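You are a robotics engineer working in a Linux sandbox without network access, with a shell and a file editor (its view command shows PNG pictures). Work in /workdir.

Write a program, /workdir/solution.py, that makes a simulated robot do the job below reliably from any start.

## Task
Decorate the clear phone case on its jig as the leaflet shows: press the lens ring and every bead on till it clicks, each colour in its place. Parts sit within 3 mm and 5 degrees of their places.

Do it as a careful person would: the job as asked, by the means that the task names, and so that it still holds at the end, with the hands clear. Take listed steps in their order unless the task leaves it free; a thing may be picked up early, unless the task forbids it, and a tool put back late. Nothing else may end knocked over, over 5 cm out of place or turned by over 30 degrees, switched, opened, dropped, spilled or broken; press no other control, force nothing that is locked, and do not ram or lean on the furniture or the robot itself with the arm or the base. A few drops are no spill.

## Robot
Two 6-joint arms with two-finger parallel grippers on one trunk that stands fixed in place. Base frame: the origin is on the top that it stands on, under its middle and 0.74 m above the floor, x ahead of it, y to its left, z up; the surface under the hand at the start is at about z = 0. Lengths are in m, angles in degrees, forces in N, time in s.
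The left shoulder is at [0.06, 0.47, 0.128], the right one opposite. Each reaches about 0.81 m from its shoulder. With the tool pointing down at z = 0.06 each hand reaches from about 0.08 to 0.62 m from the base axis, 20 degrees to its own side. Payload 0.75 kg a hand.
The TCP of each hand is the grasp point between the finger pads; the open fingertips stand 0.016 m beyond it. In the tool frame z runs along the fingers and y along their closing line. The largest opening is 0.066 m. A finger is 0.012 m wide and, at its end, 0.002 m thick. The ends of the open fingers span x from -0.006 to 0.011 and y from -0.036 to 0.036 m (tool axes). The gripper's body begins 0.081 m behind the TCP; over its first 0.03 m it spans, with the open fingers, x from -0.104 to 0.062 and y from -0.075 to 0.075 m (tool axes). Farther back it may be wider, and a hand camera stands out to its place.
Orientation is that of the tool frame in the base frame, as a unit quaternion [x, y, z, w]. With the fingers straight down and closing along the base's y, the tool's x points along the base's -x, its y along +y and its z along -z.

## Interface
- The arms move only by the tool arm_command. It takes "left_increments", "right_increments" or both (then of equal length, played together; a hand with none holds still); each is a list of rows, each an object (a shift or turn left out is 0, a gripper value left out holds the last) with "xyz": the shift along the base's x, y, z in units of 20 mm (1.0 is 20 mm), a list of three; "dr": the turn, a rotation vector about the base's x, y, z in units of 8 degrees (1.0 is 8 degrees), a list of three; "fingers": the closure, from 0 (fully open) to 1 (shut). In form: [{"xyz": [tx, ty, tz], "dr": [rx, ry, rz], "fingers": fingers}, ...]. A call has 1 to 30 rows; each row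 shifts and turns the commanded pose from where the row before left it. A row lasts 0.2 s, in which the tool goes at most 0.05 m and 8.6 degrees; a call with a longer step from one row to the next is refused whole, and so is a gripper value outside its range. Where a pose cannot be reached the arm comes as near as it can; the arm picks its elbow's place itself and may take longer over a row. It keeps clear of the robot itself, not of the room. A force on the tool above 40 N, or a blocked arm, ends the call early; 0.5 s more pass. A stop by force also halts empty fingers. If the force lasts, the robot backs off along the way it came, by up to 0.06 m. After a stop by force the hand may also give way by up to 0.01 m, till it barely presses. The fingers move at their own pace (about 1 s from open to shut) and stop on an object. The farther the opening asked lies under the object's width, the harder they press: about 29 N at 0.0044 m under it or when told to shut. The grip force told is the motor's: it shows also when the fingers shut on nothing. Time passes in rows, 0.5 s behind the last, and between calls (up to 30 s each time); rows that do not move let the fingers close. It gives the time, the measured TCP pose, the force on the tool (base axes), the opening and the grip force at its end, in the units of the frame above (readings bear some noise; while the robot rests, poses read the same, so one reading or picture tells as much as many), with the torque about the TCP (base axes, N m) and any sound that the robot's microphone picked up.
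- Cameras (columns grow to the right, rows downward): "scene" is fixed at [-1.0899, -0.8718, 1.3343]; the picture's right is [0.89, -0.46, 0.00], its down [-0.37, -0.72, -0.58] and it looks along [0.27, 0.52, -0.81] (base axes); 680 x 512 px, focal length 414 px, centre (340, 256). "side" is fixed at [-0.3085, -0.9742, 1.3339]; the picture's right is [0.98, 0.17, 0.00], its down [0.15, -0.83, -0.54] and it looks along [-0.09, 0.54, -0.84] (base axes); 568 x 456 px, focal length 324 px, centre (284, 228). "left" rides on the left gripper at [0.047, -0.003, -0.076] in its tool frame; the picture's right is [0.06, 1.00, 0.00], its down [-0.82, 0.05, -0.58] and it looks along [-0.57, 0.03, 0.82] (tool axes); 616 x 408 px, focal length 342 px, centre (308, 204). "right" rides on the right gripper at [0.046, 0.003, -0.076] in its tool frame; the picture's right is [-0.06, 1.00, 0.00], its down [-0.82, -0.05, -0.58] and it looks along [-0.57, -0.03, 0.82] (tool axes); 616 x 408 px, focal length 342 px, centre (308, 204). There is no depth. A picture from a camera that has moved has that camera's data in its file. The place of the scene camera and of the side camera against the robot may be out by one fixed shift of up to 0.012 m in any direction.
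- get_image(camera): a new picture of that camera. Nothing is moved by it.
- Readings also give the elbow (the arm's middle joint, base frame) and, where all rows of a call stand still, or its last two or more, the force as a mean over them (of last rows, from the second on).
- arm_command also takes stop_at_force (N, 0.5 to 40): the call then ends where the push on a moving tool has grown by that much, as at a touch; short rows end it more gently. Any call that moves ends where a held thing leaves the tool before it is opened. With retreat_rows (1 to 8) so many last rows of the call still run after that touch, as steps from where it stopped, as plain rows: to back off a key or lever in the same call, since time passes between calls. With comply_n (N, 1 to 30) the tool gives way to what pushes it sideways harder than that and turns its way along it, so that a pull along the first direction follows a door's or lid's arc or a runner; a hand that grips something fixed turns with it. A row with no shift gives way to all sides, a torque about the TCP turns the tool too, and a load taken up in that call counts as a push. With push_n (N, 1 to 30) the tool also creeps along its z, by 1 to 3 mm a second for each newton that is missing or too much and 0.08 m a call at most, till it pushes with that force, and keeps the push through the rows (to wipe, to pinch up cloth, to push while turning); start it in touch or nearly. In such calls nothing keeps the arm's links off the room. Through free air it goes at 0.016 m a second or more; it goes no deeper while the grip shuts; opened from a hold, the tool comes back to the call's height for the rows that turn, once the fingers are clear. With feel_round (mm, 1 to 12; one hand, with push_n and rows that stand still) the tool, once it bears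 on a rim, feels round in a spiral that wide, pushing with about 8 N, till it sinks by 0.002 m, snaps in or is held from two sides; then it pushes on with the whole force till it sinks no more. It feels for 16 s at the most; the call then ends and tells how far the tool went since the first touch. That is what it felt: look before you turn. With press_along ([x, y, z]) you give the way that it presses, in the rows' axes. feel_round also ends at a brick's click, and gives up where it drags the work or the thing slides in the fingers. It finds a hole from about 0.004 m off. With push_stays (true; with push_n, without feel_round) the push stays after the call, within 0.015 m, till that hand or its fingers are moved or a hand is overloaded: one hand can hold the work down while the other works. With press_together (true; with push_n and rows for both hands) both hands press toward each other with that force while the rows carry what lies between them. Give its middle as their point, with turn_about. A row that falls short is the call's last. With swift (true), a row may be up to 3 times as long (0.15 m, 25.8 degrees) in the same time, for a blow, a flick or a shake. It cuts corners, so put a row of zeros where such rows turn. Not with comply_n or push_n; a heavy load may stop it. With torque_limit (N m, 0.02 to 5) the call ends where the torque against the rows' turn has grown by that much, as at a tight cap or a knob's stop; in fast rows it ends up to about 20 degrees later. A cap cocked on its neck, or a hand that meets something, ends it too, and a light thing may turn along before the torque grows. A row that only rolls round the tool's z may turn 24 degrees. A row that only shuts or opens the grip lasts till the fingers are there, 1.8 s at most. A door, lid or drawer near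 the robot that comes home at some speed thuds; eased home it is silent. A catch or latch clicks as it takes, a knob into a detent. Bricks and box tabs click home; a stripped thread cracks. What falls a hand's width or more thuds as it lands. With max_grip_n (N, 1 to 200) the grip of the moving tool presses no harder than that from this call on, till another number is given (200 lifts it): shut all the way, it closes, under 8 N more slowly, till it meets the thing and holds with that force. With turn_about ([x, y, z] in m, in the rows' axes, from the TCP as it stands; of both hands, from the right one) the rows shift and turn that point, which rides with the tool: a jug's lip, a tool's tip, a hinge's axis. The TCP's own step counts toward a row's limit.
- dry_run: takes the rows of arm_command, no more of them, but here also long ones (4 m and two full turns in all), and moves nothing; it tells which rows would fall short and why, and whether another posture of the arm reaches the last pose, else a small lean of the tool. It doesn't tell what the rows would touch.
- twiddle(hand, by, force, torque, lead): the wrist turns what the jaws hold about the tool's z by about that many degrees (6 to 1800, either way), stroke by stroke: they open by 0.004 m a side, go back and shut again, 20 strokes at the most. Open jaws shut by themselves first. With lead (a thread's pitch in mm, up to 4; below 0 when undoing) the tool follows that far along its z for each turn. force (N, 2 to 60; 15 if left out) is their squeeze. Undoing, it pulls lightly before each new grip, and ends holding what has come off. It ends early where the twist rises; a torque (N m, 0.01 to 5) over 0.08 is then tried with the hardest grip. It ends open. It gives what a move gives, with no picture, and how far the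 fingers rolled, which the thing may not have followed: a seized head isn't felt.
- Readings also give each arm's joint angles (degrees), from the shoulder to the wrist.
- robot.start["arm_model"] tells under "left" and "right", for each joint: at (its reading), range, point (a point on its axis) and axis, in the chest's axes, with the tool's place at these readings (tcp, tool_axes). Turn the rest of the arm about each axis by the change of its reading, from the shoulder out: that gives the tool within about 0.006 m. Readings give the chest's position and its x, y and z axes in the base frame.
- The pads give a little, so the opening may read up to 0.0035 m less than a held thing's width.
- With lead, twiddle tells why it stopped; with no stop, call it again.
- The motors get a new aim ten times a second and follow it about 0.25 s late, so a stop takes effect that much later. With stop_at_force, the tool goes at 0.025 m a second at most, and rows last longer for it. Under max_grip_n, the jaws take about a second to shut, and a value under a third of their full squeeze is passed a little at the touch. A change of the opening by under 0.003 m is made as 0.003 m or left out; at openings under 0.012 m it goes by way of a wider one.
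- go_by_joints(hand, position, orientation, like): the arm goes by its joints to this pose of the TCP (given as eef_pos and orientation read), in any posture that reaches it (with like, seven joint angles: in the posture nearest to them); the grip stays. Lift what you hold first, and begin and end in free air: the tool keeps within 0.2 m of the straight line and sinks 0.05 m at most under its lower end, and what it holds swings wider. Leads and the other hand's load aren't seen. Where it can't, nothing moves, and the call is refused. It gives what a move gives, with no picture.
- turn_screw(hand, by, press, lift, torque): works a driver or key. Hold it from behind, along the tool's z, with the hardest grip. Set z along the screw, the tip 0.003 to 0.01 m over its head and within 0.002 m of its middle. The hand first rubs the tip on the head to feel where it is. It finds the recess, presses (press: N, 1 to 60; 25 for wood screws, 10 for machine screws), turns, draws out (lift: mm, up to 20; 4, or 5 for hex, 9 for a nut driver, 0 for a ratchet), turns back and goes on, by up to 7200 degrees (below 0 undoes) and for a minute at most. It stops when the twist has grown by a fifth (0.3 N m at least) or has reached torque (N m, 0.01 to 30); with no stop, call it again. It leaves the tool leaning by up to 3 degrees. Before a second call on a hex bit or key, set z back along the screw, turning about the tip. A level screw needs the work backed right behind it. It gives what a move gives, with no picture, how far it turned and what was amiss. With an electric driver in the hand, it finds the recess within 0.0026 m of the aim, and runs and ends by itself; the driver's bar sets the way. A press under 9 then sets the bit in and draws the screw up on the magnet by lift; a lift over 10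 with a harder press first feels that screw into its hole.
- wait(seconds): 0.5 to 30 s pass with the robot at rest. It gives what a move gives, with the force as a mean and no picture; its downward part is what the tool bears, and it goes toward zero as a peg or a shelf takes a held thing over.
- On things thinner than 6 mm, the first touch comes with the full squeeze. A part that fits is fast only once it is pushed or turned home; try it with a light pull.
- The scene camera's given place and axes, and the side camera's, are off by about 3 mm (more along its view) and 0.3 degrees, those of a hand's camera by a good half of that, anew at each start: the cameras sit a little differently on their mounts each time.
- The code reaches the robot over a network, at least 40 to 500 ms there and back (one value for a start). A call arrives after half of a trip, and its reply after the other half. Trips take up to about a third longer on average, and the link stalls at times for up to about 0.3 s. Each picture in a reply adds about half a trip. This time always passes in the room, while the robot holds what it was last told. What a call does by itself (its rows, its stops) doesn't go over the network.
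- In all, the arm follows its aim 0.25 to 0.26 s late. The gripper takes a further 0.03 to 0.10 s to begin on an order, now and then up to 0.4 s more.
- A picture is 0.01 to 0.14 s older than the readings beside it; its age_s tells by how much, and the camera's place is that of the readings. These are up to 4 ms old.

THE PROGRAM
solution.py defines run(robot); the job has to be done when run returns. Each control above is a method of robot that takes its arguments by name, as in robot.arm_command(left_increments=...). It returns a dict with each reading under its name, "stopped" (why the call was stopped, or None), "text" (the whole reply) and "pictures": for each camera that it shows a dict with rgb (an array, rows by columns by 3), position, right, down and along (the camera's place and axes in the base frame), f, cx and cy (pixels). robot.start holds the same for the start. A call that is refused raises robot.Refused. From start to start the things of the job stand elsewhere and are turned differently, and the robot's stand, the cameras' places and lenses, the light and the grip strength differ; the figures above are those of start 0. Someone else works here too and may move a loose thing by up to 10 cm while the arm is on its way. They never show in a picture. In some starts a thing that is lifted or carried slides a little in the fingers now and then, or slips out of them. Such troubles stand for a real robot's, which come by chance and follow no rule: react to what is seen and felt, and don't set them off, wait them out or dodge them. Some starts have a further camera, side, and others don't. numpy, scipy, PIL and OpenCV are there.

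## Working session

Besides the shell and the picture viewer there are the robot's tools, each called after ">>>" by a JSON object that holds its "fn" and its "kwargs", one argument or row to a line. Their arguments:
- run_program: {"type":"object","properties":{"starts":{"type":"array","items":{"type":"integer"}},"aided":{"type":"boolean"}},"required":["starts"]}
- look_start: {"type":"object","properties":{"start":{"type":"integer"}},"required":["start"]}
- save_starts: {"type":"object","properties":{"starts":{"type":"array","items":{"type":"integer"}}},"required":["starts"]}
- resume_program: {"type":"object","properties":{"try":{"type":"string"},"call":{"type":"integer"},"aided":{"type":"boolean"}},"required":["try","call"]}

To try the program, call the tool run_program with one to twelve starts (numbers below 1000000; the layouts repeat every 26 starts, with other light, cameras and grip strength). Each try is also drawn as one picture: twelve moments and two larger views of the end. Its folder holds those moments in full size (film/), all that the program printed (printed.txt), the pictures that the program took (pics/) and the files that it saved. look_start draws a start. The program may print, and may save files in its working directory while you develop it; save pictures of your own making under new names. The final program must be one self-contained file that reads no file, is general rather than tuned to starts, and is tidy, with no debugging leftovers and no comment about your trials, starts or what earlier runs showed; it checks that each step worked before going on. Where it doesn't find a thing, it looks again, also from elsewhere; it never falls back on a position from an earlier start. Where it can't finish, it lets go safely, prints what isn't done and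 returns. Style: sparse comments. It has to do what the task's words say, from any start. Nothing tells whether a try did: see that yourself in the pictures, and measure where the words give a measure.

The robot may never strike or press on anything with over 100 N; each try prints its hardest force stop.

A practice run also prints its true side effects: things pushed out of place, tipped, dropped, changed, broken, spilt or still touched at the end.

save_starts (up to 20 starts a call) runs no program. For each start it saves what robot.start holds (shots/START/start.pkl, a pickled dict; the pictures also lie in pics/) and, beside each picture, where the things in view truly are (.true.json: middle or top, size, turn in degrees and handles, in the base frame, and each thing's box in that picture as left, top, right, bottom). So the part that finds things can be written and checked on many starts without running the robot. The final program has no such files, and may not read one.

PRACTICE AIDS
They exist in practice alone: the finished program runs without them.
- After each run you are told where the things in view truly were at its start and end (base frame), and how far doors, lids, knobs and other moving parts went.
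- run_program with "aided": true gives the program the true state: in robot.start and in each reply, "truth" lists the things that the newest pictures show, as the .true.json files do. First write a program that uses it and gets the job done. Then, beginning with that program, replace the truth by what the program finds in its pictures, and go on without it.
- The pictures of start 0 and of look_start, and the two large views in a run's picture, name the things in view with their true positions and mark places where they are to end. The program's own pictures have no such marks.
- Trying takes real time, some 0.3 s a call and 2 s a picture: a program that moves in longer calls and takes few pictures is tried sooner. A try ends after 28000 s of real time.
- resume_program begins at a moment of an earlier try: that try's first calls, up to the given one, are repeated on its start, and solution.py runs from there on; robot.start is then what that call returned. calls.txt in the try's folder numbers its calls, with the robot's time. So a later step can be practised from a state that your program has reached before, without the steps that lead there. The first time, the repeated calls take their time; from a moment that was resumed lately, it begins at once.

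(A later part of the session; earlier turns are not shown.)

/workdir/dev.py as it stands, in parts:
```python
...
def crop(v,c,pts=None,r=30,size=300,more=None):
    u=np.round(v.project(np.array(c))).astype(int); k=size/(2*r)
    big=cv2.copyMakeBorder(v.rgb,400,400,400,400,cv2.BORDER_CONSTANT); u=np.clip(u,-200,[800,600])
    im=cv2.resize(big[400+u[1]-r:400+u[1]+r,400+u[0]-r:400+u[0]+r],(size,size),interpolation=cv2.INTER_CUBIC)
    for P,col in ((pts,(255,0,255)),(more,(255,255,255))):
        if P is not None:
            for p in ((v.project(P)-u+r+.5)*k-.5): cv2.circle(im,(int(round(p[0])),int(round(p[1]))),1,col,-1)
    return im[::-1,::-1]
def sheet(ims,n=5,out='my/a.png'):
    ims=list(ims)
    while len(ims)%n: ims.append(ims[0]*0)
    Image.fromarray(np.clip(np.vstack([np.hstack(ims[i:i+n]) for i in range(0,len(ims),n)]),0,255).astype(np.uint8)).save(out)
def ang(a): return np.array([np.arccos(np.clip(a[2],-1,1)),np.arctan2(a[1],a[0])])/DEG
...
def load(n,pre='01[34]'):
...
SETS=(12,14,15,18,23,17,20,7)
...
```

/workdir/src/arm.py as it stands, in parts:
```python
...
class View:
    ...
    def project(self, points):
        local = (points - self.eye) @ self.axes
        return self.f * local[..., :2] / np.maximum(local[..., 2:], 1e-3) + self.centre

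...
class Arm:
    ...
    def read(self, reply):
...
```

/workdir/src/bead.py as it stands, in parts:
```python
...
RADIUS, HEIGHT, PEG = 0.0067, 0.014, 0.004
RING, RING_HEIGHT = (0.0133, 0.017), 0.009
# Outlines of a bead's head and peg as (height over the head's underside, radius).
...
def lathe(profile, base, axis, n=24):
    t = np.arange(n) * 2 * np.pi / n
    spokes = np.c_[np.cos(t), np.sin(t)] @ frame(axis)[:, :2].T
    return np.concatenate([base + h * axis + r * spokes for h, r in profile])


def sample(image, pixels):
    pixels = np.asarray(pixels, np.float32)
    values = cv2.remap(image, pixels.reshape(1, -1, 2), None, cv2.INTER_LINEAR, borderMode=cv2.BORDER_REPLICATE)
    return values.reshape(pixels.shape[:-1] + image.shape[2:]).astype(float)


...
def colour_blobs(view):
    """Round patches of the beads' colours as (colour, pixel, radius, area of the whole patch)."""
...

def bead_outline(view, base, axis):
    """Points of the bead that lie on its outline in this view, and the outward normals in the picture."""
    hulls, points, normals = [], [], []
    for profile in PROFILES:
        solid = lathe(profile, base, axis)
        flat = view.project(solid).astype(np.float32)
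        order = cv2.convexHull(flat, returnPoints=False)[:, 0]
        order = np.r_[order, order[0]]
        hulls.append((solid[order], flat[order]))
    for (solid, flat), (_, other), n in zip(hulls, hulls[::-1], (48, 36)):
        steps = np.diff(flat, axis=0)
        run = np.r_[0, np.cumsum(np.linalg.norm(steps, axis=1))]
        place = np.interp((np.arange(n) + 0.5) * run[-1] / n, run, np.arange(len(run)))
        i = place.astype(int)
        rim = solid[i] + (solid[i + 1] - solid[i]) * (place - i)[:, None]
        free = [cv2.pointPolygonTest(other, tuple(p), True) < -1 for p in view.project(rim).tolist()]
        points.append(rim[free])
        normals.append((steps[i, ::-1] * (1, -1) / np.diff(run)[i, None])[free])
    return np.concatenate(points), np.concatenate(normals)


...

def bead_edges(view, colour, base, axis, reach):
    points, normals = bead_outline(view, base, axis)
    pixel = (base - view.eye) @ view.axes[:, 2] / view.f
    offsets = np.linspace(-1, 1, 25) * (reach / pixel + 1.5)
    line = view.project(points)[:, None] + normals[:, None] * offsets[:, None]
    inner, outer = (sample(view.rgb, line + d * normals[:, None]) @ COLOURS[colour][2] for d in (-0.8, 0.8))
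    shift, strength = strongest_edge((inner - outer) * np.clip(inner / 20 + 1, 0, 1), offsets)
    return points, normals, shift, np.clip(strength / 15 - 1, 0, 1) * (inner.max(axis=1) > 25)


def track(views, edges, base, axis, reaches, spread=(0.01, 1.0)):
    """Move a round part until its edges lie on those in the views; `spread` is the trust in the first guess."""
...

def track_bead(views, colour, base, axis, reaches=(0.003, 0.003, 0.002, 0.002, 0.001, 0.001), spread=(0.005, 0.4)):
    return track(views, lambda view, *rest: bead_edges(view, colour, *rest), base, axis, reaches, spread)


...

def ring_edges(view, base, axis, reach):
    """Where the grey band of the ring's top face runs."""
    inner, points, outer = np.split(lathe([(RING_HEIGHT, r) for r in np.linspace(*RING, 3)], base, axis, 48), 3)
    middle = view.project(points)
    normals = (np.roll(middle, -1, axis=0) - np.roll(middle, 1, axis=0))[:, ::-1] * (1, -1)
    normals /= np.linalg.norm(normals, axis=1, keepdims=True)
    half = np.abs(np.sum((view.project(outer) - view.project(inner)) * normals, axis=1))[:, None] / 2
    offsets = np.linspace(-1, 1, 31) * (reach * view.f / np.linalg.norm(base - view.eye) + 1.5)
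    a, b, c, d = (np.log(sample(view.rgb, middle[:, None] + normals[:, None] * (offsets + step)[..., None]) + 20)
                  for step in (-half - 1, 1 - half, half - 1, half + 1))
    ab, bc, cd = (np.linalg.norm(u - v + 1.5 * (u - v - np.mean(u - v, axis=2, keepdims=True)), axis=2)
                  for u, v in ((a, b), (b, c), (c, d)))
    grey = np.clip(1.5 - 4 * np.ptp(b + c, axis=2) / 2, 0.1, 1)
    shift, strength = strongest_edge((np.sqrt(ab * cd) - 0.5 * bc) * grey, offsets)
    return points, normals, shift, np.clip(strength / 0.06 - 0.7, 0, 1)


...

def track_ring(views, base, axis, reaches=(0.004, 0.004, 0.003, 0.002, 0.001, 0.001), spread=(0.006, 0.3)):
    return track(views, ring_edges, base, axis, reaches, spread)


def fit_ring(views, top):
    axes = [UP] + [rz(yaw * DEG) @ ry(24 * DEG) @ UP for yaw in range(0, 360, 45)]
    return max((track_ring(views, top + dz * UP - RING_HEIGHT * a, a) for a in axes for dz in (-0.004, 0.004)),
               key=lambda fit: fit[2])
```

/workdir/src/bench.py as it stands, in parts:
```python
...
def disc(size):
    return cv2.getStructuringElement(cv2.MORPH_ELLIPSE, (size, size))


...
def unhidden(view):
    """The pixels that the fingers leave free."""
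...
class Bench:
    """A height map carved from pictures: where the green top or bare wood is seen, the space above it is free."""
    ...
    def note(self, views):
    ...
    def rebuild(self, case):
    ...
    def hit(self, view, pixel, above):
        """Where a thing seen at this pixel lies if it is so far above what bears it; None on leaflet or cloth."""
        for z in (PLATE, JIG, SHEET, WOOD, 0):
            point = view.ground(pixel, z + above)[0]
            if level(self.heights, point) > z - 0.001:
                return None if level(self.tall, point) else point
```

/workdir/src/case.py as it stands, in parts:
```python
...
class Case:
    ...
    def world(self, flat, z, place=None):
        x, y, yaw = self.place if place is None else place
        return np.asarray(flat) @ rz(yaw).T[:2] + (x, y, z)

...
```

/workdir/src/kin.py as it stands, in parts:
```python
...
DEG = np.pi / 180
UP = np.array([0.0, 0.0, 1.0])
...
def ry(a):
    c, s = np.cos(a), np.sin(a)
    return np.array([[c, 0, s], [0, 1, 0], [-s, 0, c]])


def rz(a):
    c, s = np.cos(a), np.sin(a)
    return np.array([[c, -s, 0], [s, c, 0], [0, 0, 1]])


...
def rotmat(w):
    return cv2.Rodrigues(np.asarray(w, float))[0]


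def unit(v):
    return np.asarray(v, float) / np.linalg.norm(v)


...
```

View /workdir/my/a.png

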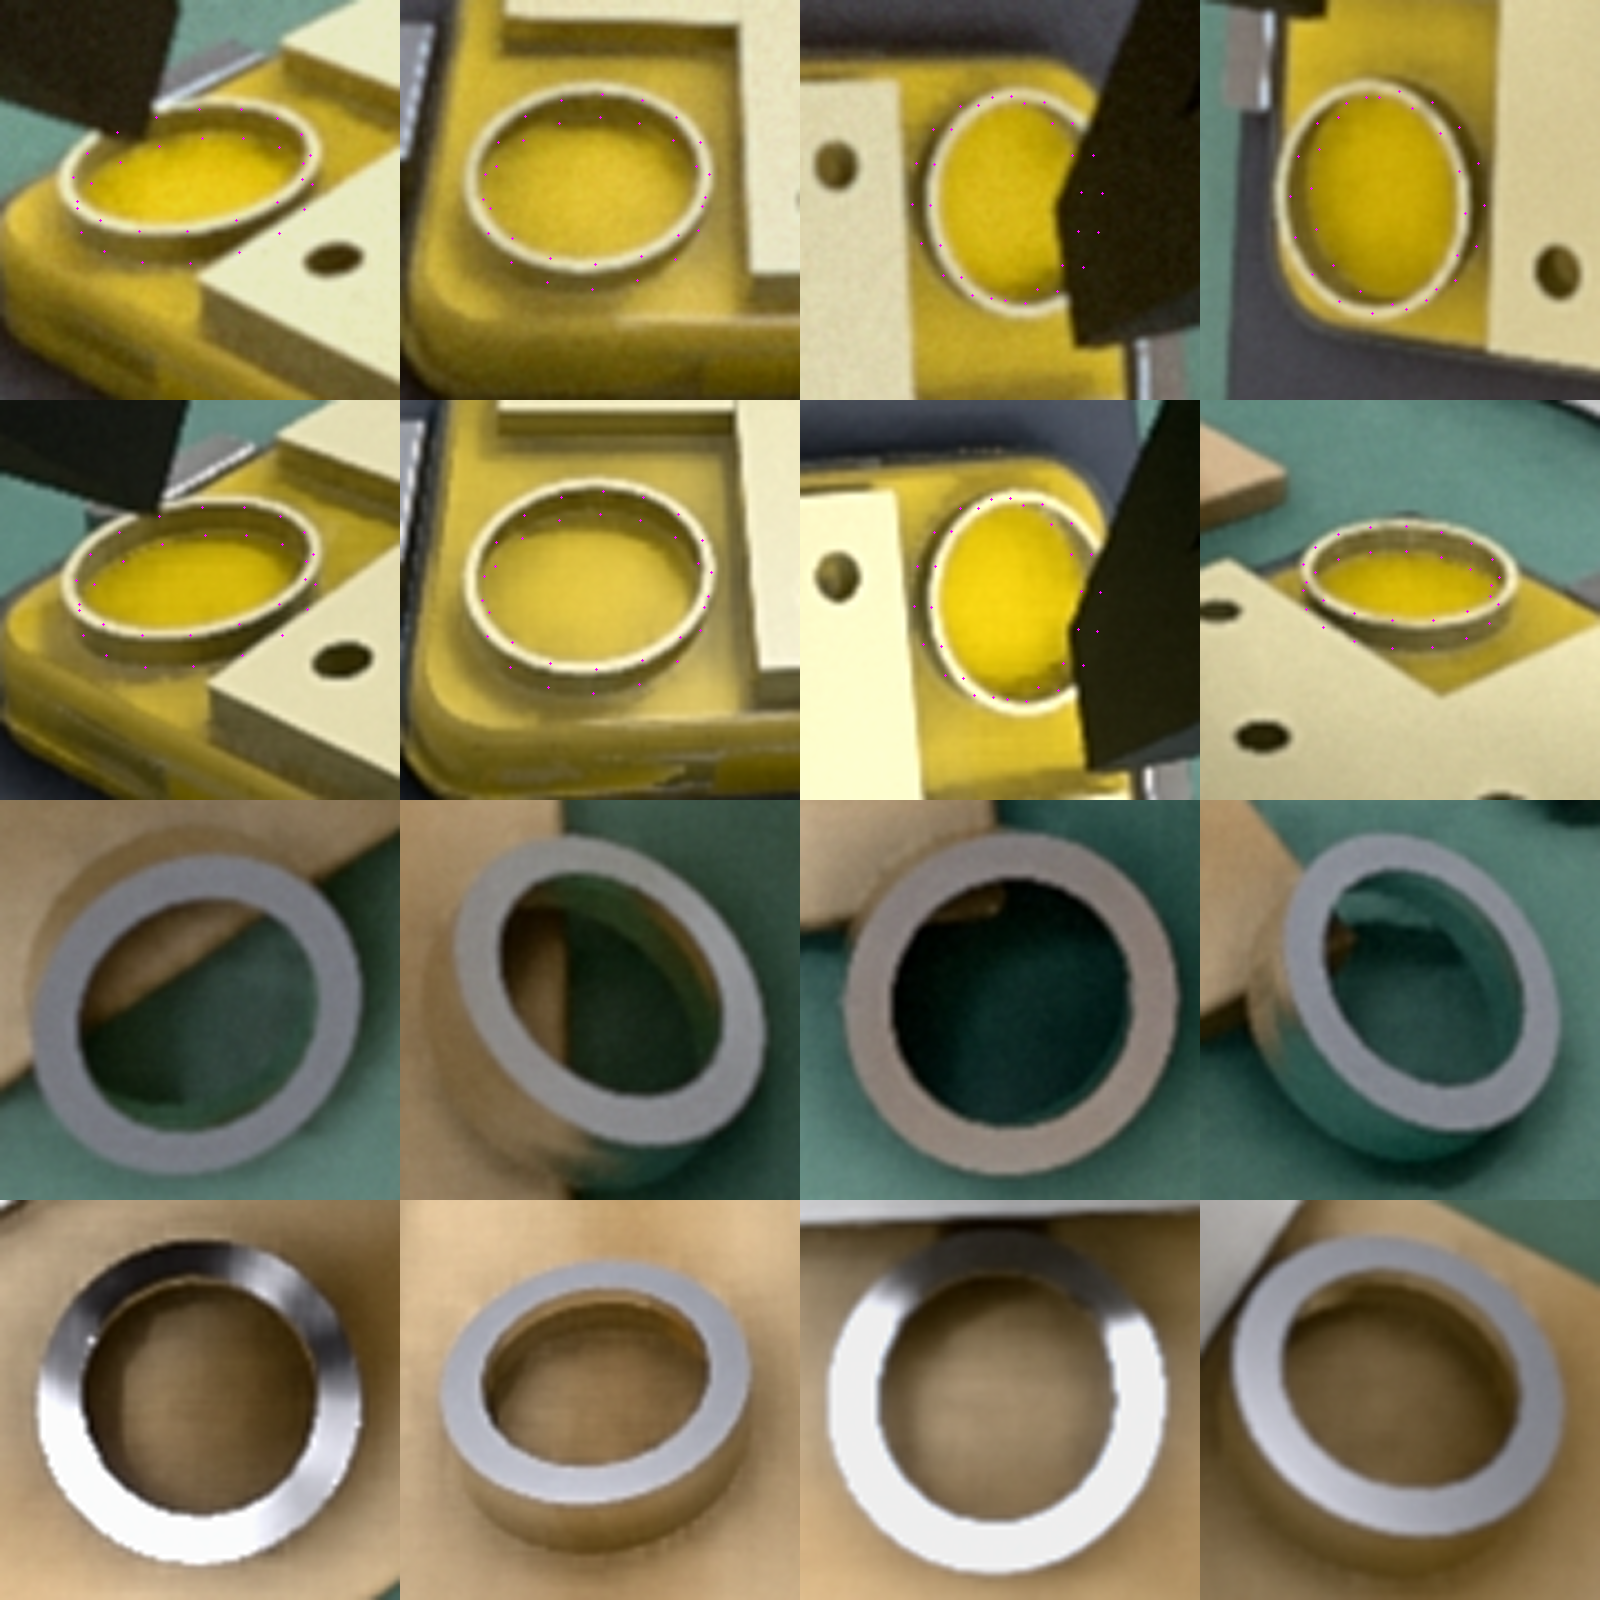

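```bash
cd /workdir && cat > z10.py <<'E'
from dev import *
from scipy.optimize import minimize
for n in SETS:
    S=load(n); C=S['C']
    c=C.world((0.0565,0.021),0.035)
    vs=[v for v in S['cal'] if 40<v.project(c)[0]<570 and 40<v.project(c)[1]<380]
    data=[]
    for v in vs:
        b=v.rgb[...,2]; ridge=cv2.GaussianBlur(b,(0,0),1.)-cv2.GaussianBlur(b,(0,0),3); ridge*=cv2.erode(unhidden(v),disc(15)); data.append((v,ridge))
    def f(x):
        P=lathe([(0,x[3]/1000)],C.world(x[:2]/1000,x[2]/1000),UP,60)
        return -np.mean([sample(r,v.project(P)).mean() for v,r in data])
    best=min((minimize(f,np.array([x,y,35.5,12.7]),method='Nelder-Mead',options=dict(initial_simplex=np.array([x,y,35.5,12.7])+np.r_[np.zeros((1,4)),np.eye(4)*.5])) for x in (56,57) for y in (20.5,21.5)),key=lambda r:r.fun)
    print(n,best.x,best.fun,len(vs))
    for t,vs in S['part']:
        if t['name']=='lens ring':
            b,a,s=fit_ring(vs,S['to'](t['centre'])+UP*.004)
            data=[]
            for v in vs:
                L=np.log(cv2.GaussianBlur(v.rgb,(0,0),.8)+20); g=np.sqrt(np.sum(cv2.Sobel(L,-1,1,0)**2+cv2.Sobel(L,-1,0,1)**2,2)); data.append((v,np.sqrt(g)))
            top=b+a*RING_HEIGHT
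            def f(x):
                P=lathe([(0,x[5]/1000),(0,x[6]/1000)],top+x[:3]/1000,rotmat(np.r_[x[3:5],0]*2*DEG)@a,60)
                return -np.mean([sample(r,v.project(P)).mean() for v,r in data])
            x=np.array([0,0,0,0,0,12.5,17]); r=minimize(f,x,method='Nelder-Mead',options=dict(initial_simplex=x+np.r_[np.zeros((1,7)),np.eye(7)*.4]))
            a2=rotmat(np.r_[r.x[3:5],0]*2*DEG)@a
            print('   ring',r.x,ang(a2),t['tilt'],(top+r.x[:3]/1000-a2*.0045-S['to'](t['centre']))*1000,(top*1000+r.x[:3])[2])
E
python3 z10.py
```

```text
12 [57.49 19.52 35.16 13.62] -33.595628662336445 14
   ring [-0.01 -0.17  0.22  0.41 -0.45 12.39 17.32] [ 1.16 82.18] 0 [-1.   -0.13 -1.72] 15.782843940727368
14 [57.48 19.45 35.21 13.61] -39.89590516123507 12
   ring [-0.02 -0.26  0.38  0.98 -0.54 12.2  17.2 ] [15.76 26.45] 16 [-0.17  0.94  0.25] 13.578548638653414
15 [57.52 19.48 35.17 13.63] -35.84544005933262 14
   ring [-0.12 -0.26  0.41  1.04 -0.77 12.36 17.15] [  0.39 150.64] 0 [ 0.89  1.02 -0.43] 17.07175558745061
18 [57.49 19.54 35.24 13.63] -37.374977860280445 14
   ring [-0.22 -0.2  -0.11  0.53  0.01 12.2  17.35] [ 1.5  35.97] 0 [-0.44  0.09 -1.1 ] 16.40074061358337
23 [57.46 19.48 35.23 13.63] -38.60134309076126 14
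   ring [ 0.17 -0.17  0.22  1.29  0.23 12.52 17.04] [   0.56 -150.7 ] 0 [0.58 0.24 0.03] 17.532977922784404
17 [57.51 19.48 35.16 13.63] -38.504208508133885 14
   ring [ 0.35 -0.16 -0.15  0.78 -0.35 12.2  17.16] [  2.46 156.42] 0 [ 0.82 -0.2   0.06] 17.552808593701112
20 [57.54 19.52 35.14 13.61] -36.04634377222795 13
   ring [-0.04 -0.1  -0.08  0.28 -0.27 12.24 17.44] [ 1.83 70.02] 0 [-0.54  0.02 -1.38] 16.121085270842766
7 [57.51 19.48 35.21 13.63] -35.88219811859585 14
   ring [-0.18 -0.2   0.45  0.15 -0.89 12.31 17.28] [27.08 -0.49] 27 [-0.5  -0.24 -0.94] 15.067431831293112
```

```bash
cd /workdir
python3 - <<'E'
import re
s=open('src/bead.py').read()
s=s.replace("RING, RING_HEIGHT = (0.0133, 0.017), 0.009","RING, RING_HEIGHT = (0.0123, 0.01715), 0.009")
s=s.replace('''def bead_outline(view, base, axis):''','''def bead_outline(view, base, axis, sunk=False):''')
s=s.replace('''    return np.concatenate(points), np.concatenate(normals)
''','''    return np.concatenate(points[:2 - sunk]), np.concatenate(normals[:2 - sunk])
''')
s=s.replace('''def bead_edges(view, colour, base, axis, reach):
    points, normals = bead_outline(view, base, axis)''','''def bead_edges(view, base, axis, reach, colour, sunk):
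    points, normals = bead_outline(view, base, axis, sunk)''')
a=s.index('def track_bead'); b=s.index('def ring_edges')
s=s[:a]+'''def track_part(views, kind, base, axis, reach=0.003, spread=(0.005, 0.4), sunk=False):
    edges = ring_edges if kind == "ring" else lambda *guess: bead_edges(*guess, kind, sunk)
    return track(views, edges, base, axis, np.repeat(np.linspace(reach, 0.001, 3), 2), spread)


def fit_bead(views, colour, centre):
    """The best pose of a bead near this place, lying in any way or standing in a hole."""
    axes = [rz(yaw * DEG) @ ry(tilt * DEG) @ UP for tilt, n in ((90, 12), (55, 4), (120, 4))
            for yaw in range(0, 360, 360 // n)]
    fits = [track_part(views, colour, centre - 0.006 * a, a) for a in axes]
    fits = [track_part(views, colour, base, axis, 0.0015) for base, axis, _ in
            sorted((fit for fit in fits if -0.75 < fit[1][2] < 0.9), key=lambda fit: -fit[2])[:3]]
    fits += [track_part(views, colour, centre - dz * UP, UP, 0.003, (0.005, 0.01), True) for dz in (0.004, 0.009)]
    return max(fits, key=lambda fit: fit[2])


'''+s[b:]
a=s.index('def track_ring'); b=s.index('def fit_ring')
s=s[:a]+s[b:]
s=s.replace('''    return max((track_ring(views, top + dz * UP - RING_HEIGHT * a, a) for a in axes for dz in (-0.004, 0.004)),
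               key=lambda fit: fit[2])''','''    fits = [track_part(views, "ring", top + dz * UP - RING_HEIGHT * a, a, 0.004) for a in axes for dz in (-0.004, 0.004)]
    return track_part(views, "ring", *max(fits, key=lambda fit: fit[2])[:2], 0.0015)''')
open('src/bead.py','w').write(s)
E
cat > z11.py <<'E'
from dev import *
import sys
ims=[];E=[]
for n in SETS:
    S=load(n); B=Bench(); B.note(S['cal']+S['survey']); B.rebuild(S['C']); out=[]
    for t,vs in S['part']:
        c=S['to'](t['centre']); t0=time.time()
        if len(vs)<2: print('few',t); continue
        if t['name']=='lens ring':
            b,a,s=fit_ring(vs[:3],c+UP*.004); print(n,'ring',(b+a*.0045-c)*1000,ang(a),t['tilt'],round(s,2)); continue
        col=t['name'].split()[0]
        bl=[(np.linalg.norm(px-vs[0].project(c)),px) for k,px,r,ar in colour_blobs(vs[0]) if k==col]
        p=B.hit(vs[0],min(bl,key=lambda b:b[0])[1],.007)
        if p is None: print('nohit',t); p=c
        b,a,s=fit_bead(vs[:2],col,p); at=rz((t['yaw']-90)*DEG)@ry(t['tilt']*DEG)@UP
        e=(b+.005*a-c)*1000; ea=np.arccos(min(1,a@at))/DEG
        E.append(np.r_[e,ang(a)[0]-t['tilt'],s,t['tilt'],n,vs[0].name=='left'])
        if (ea>5 and t['tilt'] in (0,90)) or abs(ang(a)[0]-t['tilt'])>5 or s<.45 or np.abs(e).max()>2.5:
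            print(n,col,t['centre'],t['tilt'],e,ang(a),round(ea),round(s,2)); ims+=[crop(v,c,bead_outline(v,b,a)[0],size=200) for v in vs[:2]]
    print(time.time()-t0)
E=np.array(E); L=E[E[:,5]==90]
for n in SETS:
    for side in (0,1): x=L[(L[:,6]==n)&(L[:,7]==side)]; print(n,side,len(x),x[:,:5].mean(0),x[:,:5].std(0))
print(E[E[:,5]==0][:,:5].mean(0),E[E[:,5]==0][:,:5].std(0))
if ims: sheet(ims,8)
E
python3 z11.py
```

```text
12 ring [-1.03 -0.1  -1.44] [   1.05 -121.31] 0 0.85Traceback (most recent call last):
  File "/workdir/z11.py", line 15, in <module>
    b,a,s=fit_bead(vs[:2],col,p); at=rz((t['yaw']-90)*DEG)@ry(t['tilt']*DEG)@UP
          ~~~~~~~~^^^^^^^^^^^^^^
  File "<string>", line 158, in fit_bead
  File "<string>", line 151, in track_part
  File "<string>", line 133, in track
  File "<string>", line 150, in <lambda>
  File "<string>", line 120, in bead_edges
  File "<string>", line 120, in <genexpr>
ValueError: matmul: Input operand 1 does not have enough dimensions (has 0, gufunc core with signature (n?,k),(k,m?)->(n?,m?) requires 1)
```

```bash
cd /workdir && sed -i 's/@ COLOURS\[colour\]\[2\]/@ COLOURS[colour][3]/' src/bead.py && time python3 z11.py
```

```text
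12 ring [-1.03 -0.1  -1.44] [   1.05 -121.31] 0 0.85
12 purple [0.331, -0.154, 0.007] 90 [-0.55 -0.16  0.45] [  90.41 -164.34] 179 0.77
12 blue [0.381, -0.145, 0.007] 90 [-0.82 -0.1  -0.39] [  90.63 -171.93] 179 0.66
12 yellow [0.198, -0.265, 0.007] 90 [-1.83  0.87 -0.25] [95.08 40.19] 5 0.71
12 red [0.401, 0.057, 0.015] 90 [ 0.39  0.12 -0.32] [72.   47.54] 18 0.7
12 green [0.381, 0.192, 0.009] 146 [ 0.46  0.72 -0.29] [23.39 15.21] 131 0.58
12 yellow [0.451, 0.185, 0.007] 90 [ 1.88 -0.08 -0.04] [88.17 22.01] 178 0.7
0.26394081115722656
14 ring [-0.16  0.93  0.29] [15.28 25.61] 16 0.87
14 green [0.365, -0.285, 0.007] 90 [ 0.31  0.4  -0.01] [95.07 33.03] 5 0.73
14 red [0.264, 0.048, 0.007] 90 [ 0.57  0.1  -0.11] [  86.76 -162.04] 177 0.69
14 yellow [0.204, 0.031, 0.007] 90 [ 0.31  0.17 -1.28] [76.21 55.09] 14 0.77
0.3186373710632324
15 ring [ 0.85  1.02 -0.32] [   0.44 -126.8 ] 0 0.93
15 green [0.297, 0.014, 0.007] 90 [-0.16 -0.76 -0.62] [ 71.26 167.9 ] 19 0.68
0.43680596351623535
18 ring [-0.34  0.11 -0.56] [  0.68 -98.38] 0 0.86
18 green [0.317, -0.239, 0.007] 90 [-0.29  0.55 -1.51] [ 83.92 -32.12] 6 0.66
18 green [0.302, 0.345, 0.007] 90 [-1.57  0.15 -0.69] [89.7  -2.96] 179 0.71
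18 red [0.446, 0.29, 0.007] 90 [-0.55  0.29 -1.36] [  90.52 -101.02] 179 0.78
0.2660849094390869
23 ring [0.55 0.14 0.23] [  0.46 -57.4 ] 0 0.84
23 yellow [0.339, -0.139, 0.007] 90 [ 0.56 -0.61 -1.  ] [ 91.4 -94.5] 179 0.69
23 green [0.41, 0.064, 0.015] 90 [ 0.3  -0.16 -0.49] [95.68 -6.81] 6 0.63
23 red [0.225, 0.215, 0.007] 90 [ 0.62  0.19 -0.63] [ 92.9  -62.92] 177 0.82
0.27010273933410645
17 ring [ 0.54 -0.15  0.48] [  0.27 179.7 ] 0 0.82
17 green [0.402, -0.192, 0.015] 90 [ 0.18  0.3  -0.92] [ 75.66 -86.71] 15 0.76
17 yellow [0.368, -0.149, 0.007] 90 [ 0.38  0.18 -0.32] [  89.9  -126.63] 179 0.78
17 green [0.39, 0.124, 0.015] 90 [ 0.82 -0.39 -1.12] [61.58 38.51] 29 0.66
17 red [0.452, 0.037, 0.007] 90 [-0.19 -1.06 -0.54] [  87.43 -119.23] 177 0.73
17 green [0.26, 0.205, 0.007] 90 [ 0.77 -0.06 -1.03] [ 88.22 146.94] 178 0.67
0.40386199951171875
20 ring [-0.54  0.1  -0.92] [   0.74 -127.34] 0 0.81
20 blue [0.28, -0.295, 0.007] 90 [-0.89  0.45 -0.9 ] [92.83 -5.27] 177 0.76
20 yellow [0.373, 0.255, 0.007] 90 [ 0.09 -0.04 -0.72] [ 88.11 -59.57] 178 0.68
20 red [0.378, 0.154, 0.015] 90 [-0.07 -0.1  -1.22] [74.74 65.85] 15 0.68
0.3144659996032715
7 ring [-0.49 -0.26 -0.97] [26.42 -1.13] 27 0.87
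7 yellow [0.294, -0.091, 0.007] 90 [-0.25 -0.34  0.05] [ 94.79 168.29] 175 0.73
7 blue [0.201, -0.105, 0.007] 90 [-0.29  0.05 -0.07] [  88.89 -107.06] 179 0.75
7 green [0.352, 0.201, 0.019] 0 [-0.3   1.76 -2.49] [ 58.8  -91.71] 59 0.62
7 green [0.402, 0.17, 0.015] 90 [ 0.52 -0.14 -1.07] [ 75.85 -62.44] 14 0.64
0.36136555671691895
12 0 7 [-0.78  0.23 -0.32  0.95  0.67] [0.6  0.54 0.98 2.7  0.07]
12 1 6 [ 0.58  0.25  0.13 -3.9   0.68] [0.69 0.25 0.57 6.56 0.07]
14 0 3 [0.6  0.31 0.43 2.76 0.73] [0.26 0.24 0.59 1.85 0.05]
14 1 9 [ 1.15 -0.06 -0.93 -0.74  0.71] [0.7  0.37 0.44 5.18 0.05]
15 0 6 [ 1.02 -0.15 -0.52  1.49  0.74] [0.58 0.65 0.33 1.52 0.05]
15 1 9 [-0.07 -0.09 -0.   -1.    0.76] [0.13 0.36 0.33 6.43 0.05]
18 0 6 [-0.04  0.49 -0.75 -0.75  0.7 ] [0.2  0.3  0.49 2.65 0.04]
18 1 9 [-0.75 -0.25 -0.7   0.77  0.77] [0.41 0.62 0.5  1.26 0.04]
23 0 4 [ 0.63 -0.09 -0.39  1.1   0.74] [0.13 0.3  0.55 0.52 0.06]
23 1 9 [ 0.16  0.08 -0.34  1.22  0.69] [0.3  0.49 0.41 2.77 0.08]
17 0 5 [ 0.55 -0.36  0.04 -1.15  0.74] [0.38 0.51 0.69 6.75 0.03]
17 1 9 [ 0.34  0.01 -0.86 -2.04  0.7 ] [0.32 0.51 0.35 9.76 0.06]
20 0 4 [-0.62 -0.03 -0.67  1.02  0.68] [0.24 0.35 0.5  1.84 0.05]
20 1 9 [-0.19 -0.18 -0.7  -2.19  0.67] [0.31 0.24 0.39 5.11 0.05]
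7 0 5 [-0.44 -0.22 -0.41  0.91  0.71] [0.3  0.37 0.4  2.25 0.03]
7 1 6 [-0.18  0.13 -0.38 -3.    0.7 ] [0.35 0.2  0.37 5.33 0.04]
[0.22 0.18 0.01 6.6  0.67] [ 0.37  0.64  0.96 18.46  0.05]
real	1m5.870s
user	1m21.721s
sys	0m0.824s
```

View /workdir/my/a.png

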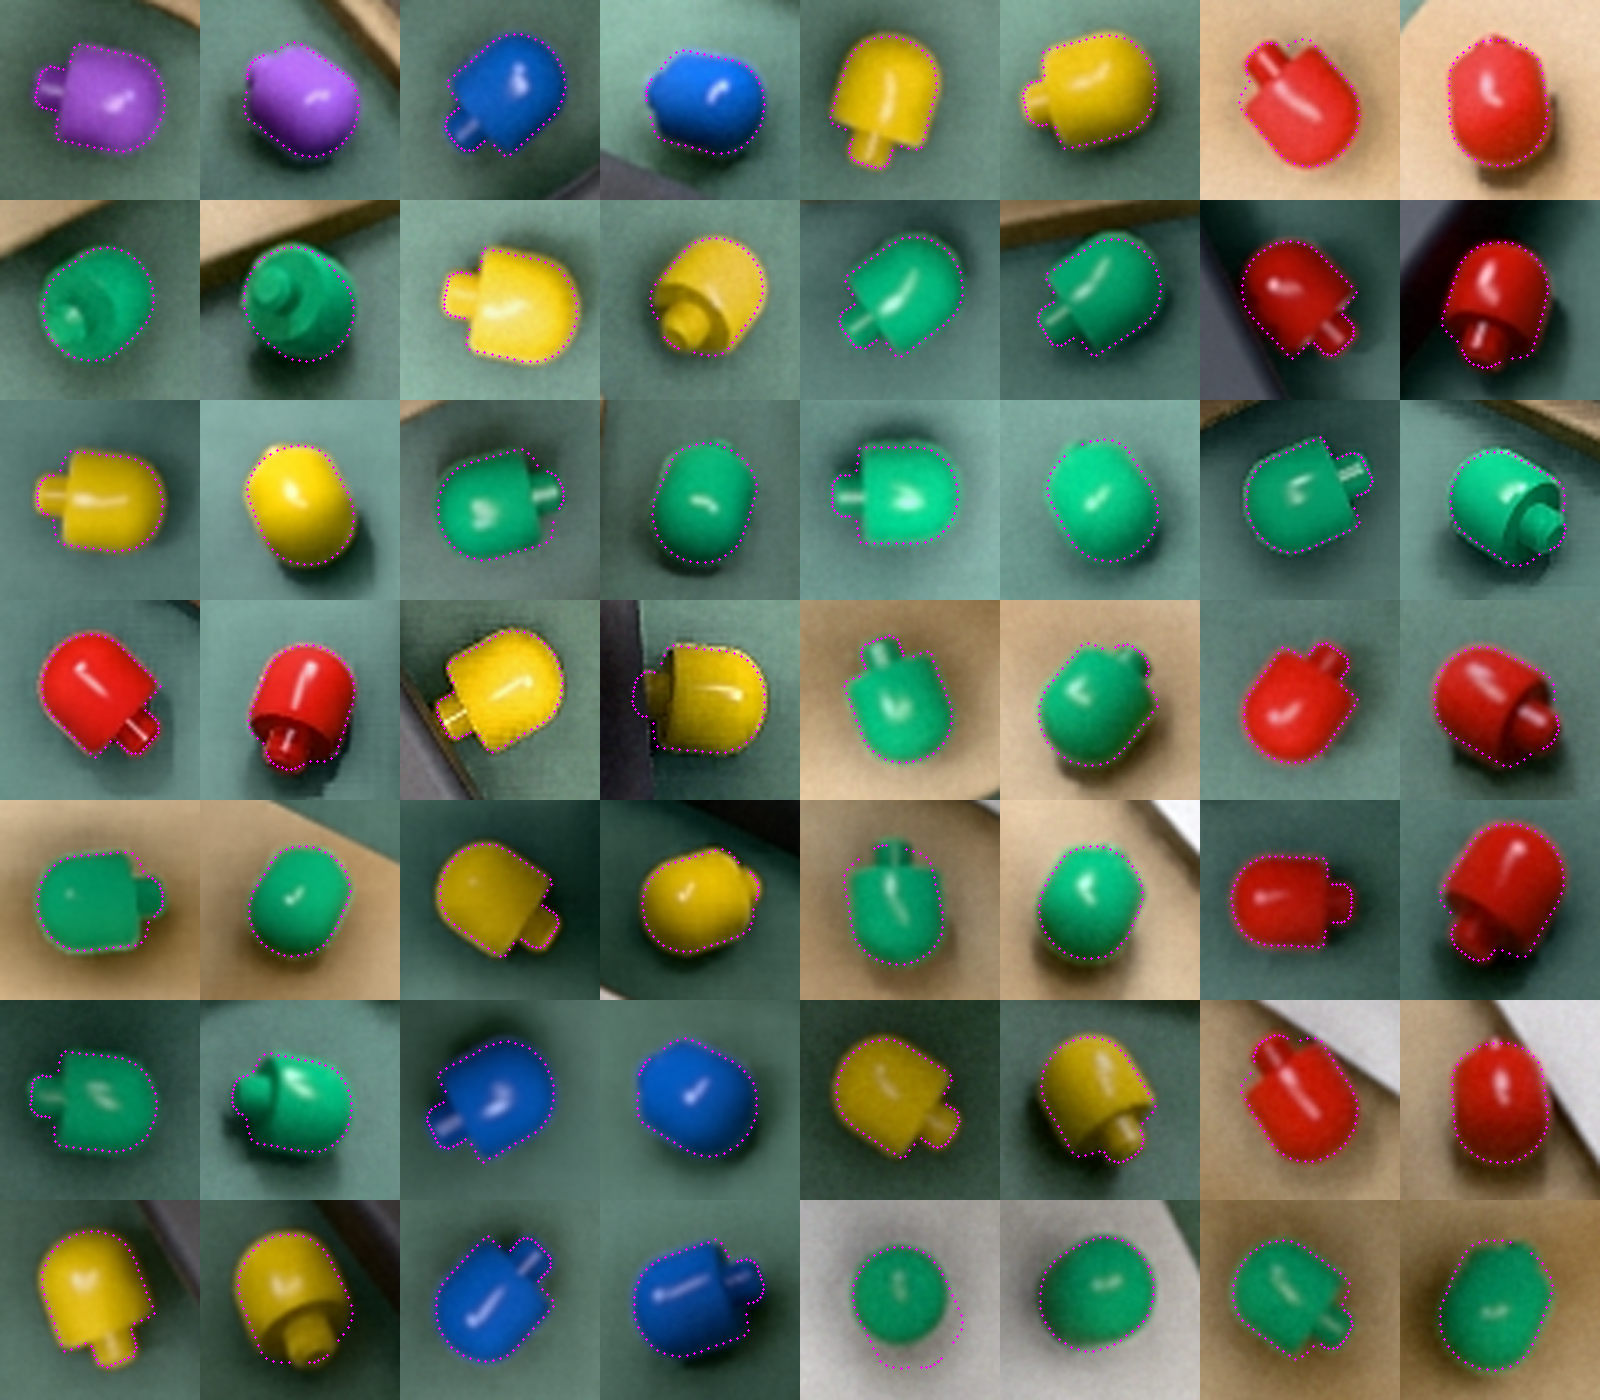

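```bash
cd /workdir && cat > z12.py <<'E'
from dev import *
R=[]
for n in SETS:
    S=load(n)
    for t,vs in S['part']:
        if 'bead' not in t['name'] or t['tilt']!=90: continue
        c=S['to'](t['centre']); col=t['name'].split()[0]; at=rz((t['yaw']-90)*DEG)@ry(90*DEG)@UP
        b,a,s=max((track_part(vs,col,c-.005*k*at,k*at,.002,(.005,.01)) for k in (1,-1)),key=lambda f:f[2])
        for v in vs:
            if abs(unit(b-v.eye)@a)>.3: continue
            P,N,sh,w=bead_edges(v,b,a,.001,col,False); px=(b-v.eye)@v.axes[:,2]/v.f
            h=(P-b)@a; r=np.linalg.norm(P-b-h[:,None]*a,axis=1)
            R+=[(h[i]*1000,r[i]*1000,sh[i]*px*1000,n) for i in range(len(P)) if w[i]>.5]
R=np.array(R)
for lo,hi,big in [(-4.1,-3.9,0),(-3.9,-3,0),(-3,-2,0),(-2,-1,0),(-1,0,0)]+[(-.1,.1,1)]+[(k+.1,k+1.1,1) for k in range(14)]:
    m=(R[:,0]>=lo)&(R[:,0]<hi)
    print(lo,hi,m.sum(),np.median(R[m,1]).round(2),np.percentile(R[m,2],[25,50,75]))
for n in SETS: m=(R[:,3]==n)&(R[:,0]>1)&(R[:,0]<7); print(n,np.median(R[m,2]))
E
python3 z12.py
```

```text
-4.1 -3.9 969 1.99 [-0.01  0.14  0.29]
-3.9 -3 545 2.5 [-0.18 -0.06  0.04]
-3 -2 418 2.9 [-0.25 -0.15 -0.03]
-2 -1 367 2.9 [-0.21 -0.13 -0.02]
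-1 0 549 6.65 [-0.59 -0.4  -0.15]
-0.1 0.1 876 6.66 [-0.67 -0.49 -0.31]
0.1 1.1 241 6.7 [-0.55 -0.4  -0.25]
1.1 2.1 269 6.7 [-0.2 -0.1 -0. ]
2.1 3.1 271 6.7 [-0.1  -0.02  0.08]
3.1 4.1 269 6.7 [-0.11 -0.02  0.07]
4.1 5.1 272 6.7 [-0.09 -0.02  0.07]
5.1 6.1 270 6.7 [-0.12 -0.02  0.07]
6.1 7.1 273 6.7 [-0.1  -0.03  0.07]
7.1 8.1 272 6.7 [-0.13 -0.03  0.07]
8.1 9.1 272 6.61 [-0.09  0.01  0.1 ]
9.1 10.1 288 6.42 [-0.1   0.    0.09]
10.1 11.1 289 5.99 [-0.09  0.01  0.09]
11.1 12.1 358 5.36 [-0.1   0.    0.09]
12.1 13.1 521 4.11 [-0.13 -0.04  0.04]
13.1 14.1 944 2.1 [-0.2 -0.1 -0. ]
12 -0.058757169639030146
14 -0.04423449390692273
15 -0.019860925092090184
18 -0.010809557321168096
23 -0.031710126979308764
17 -0.005071340987366742
20 -0.067346758653318
7 -0.03517585561490072
```

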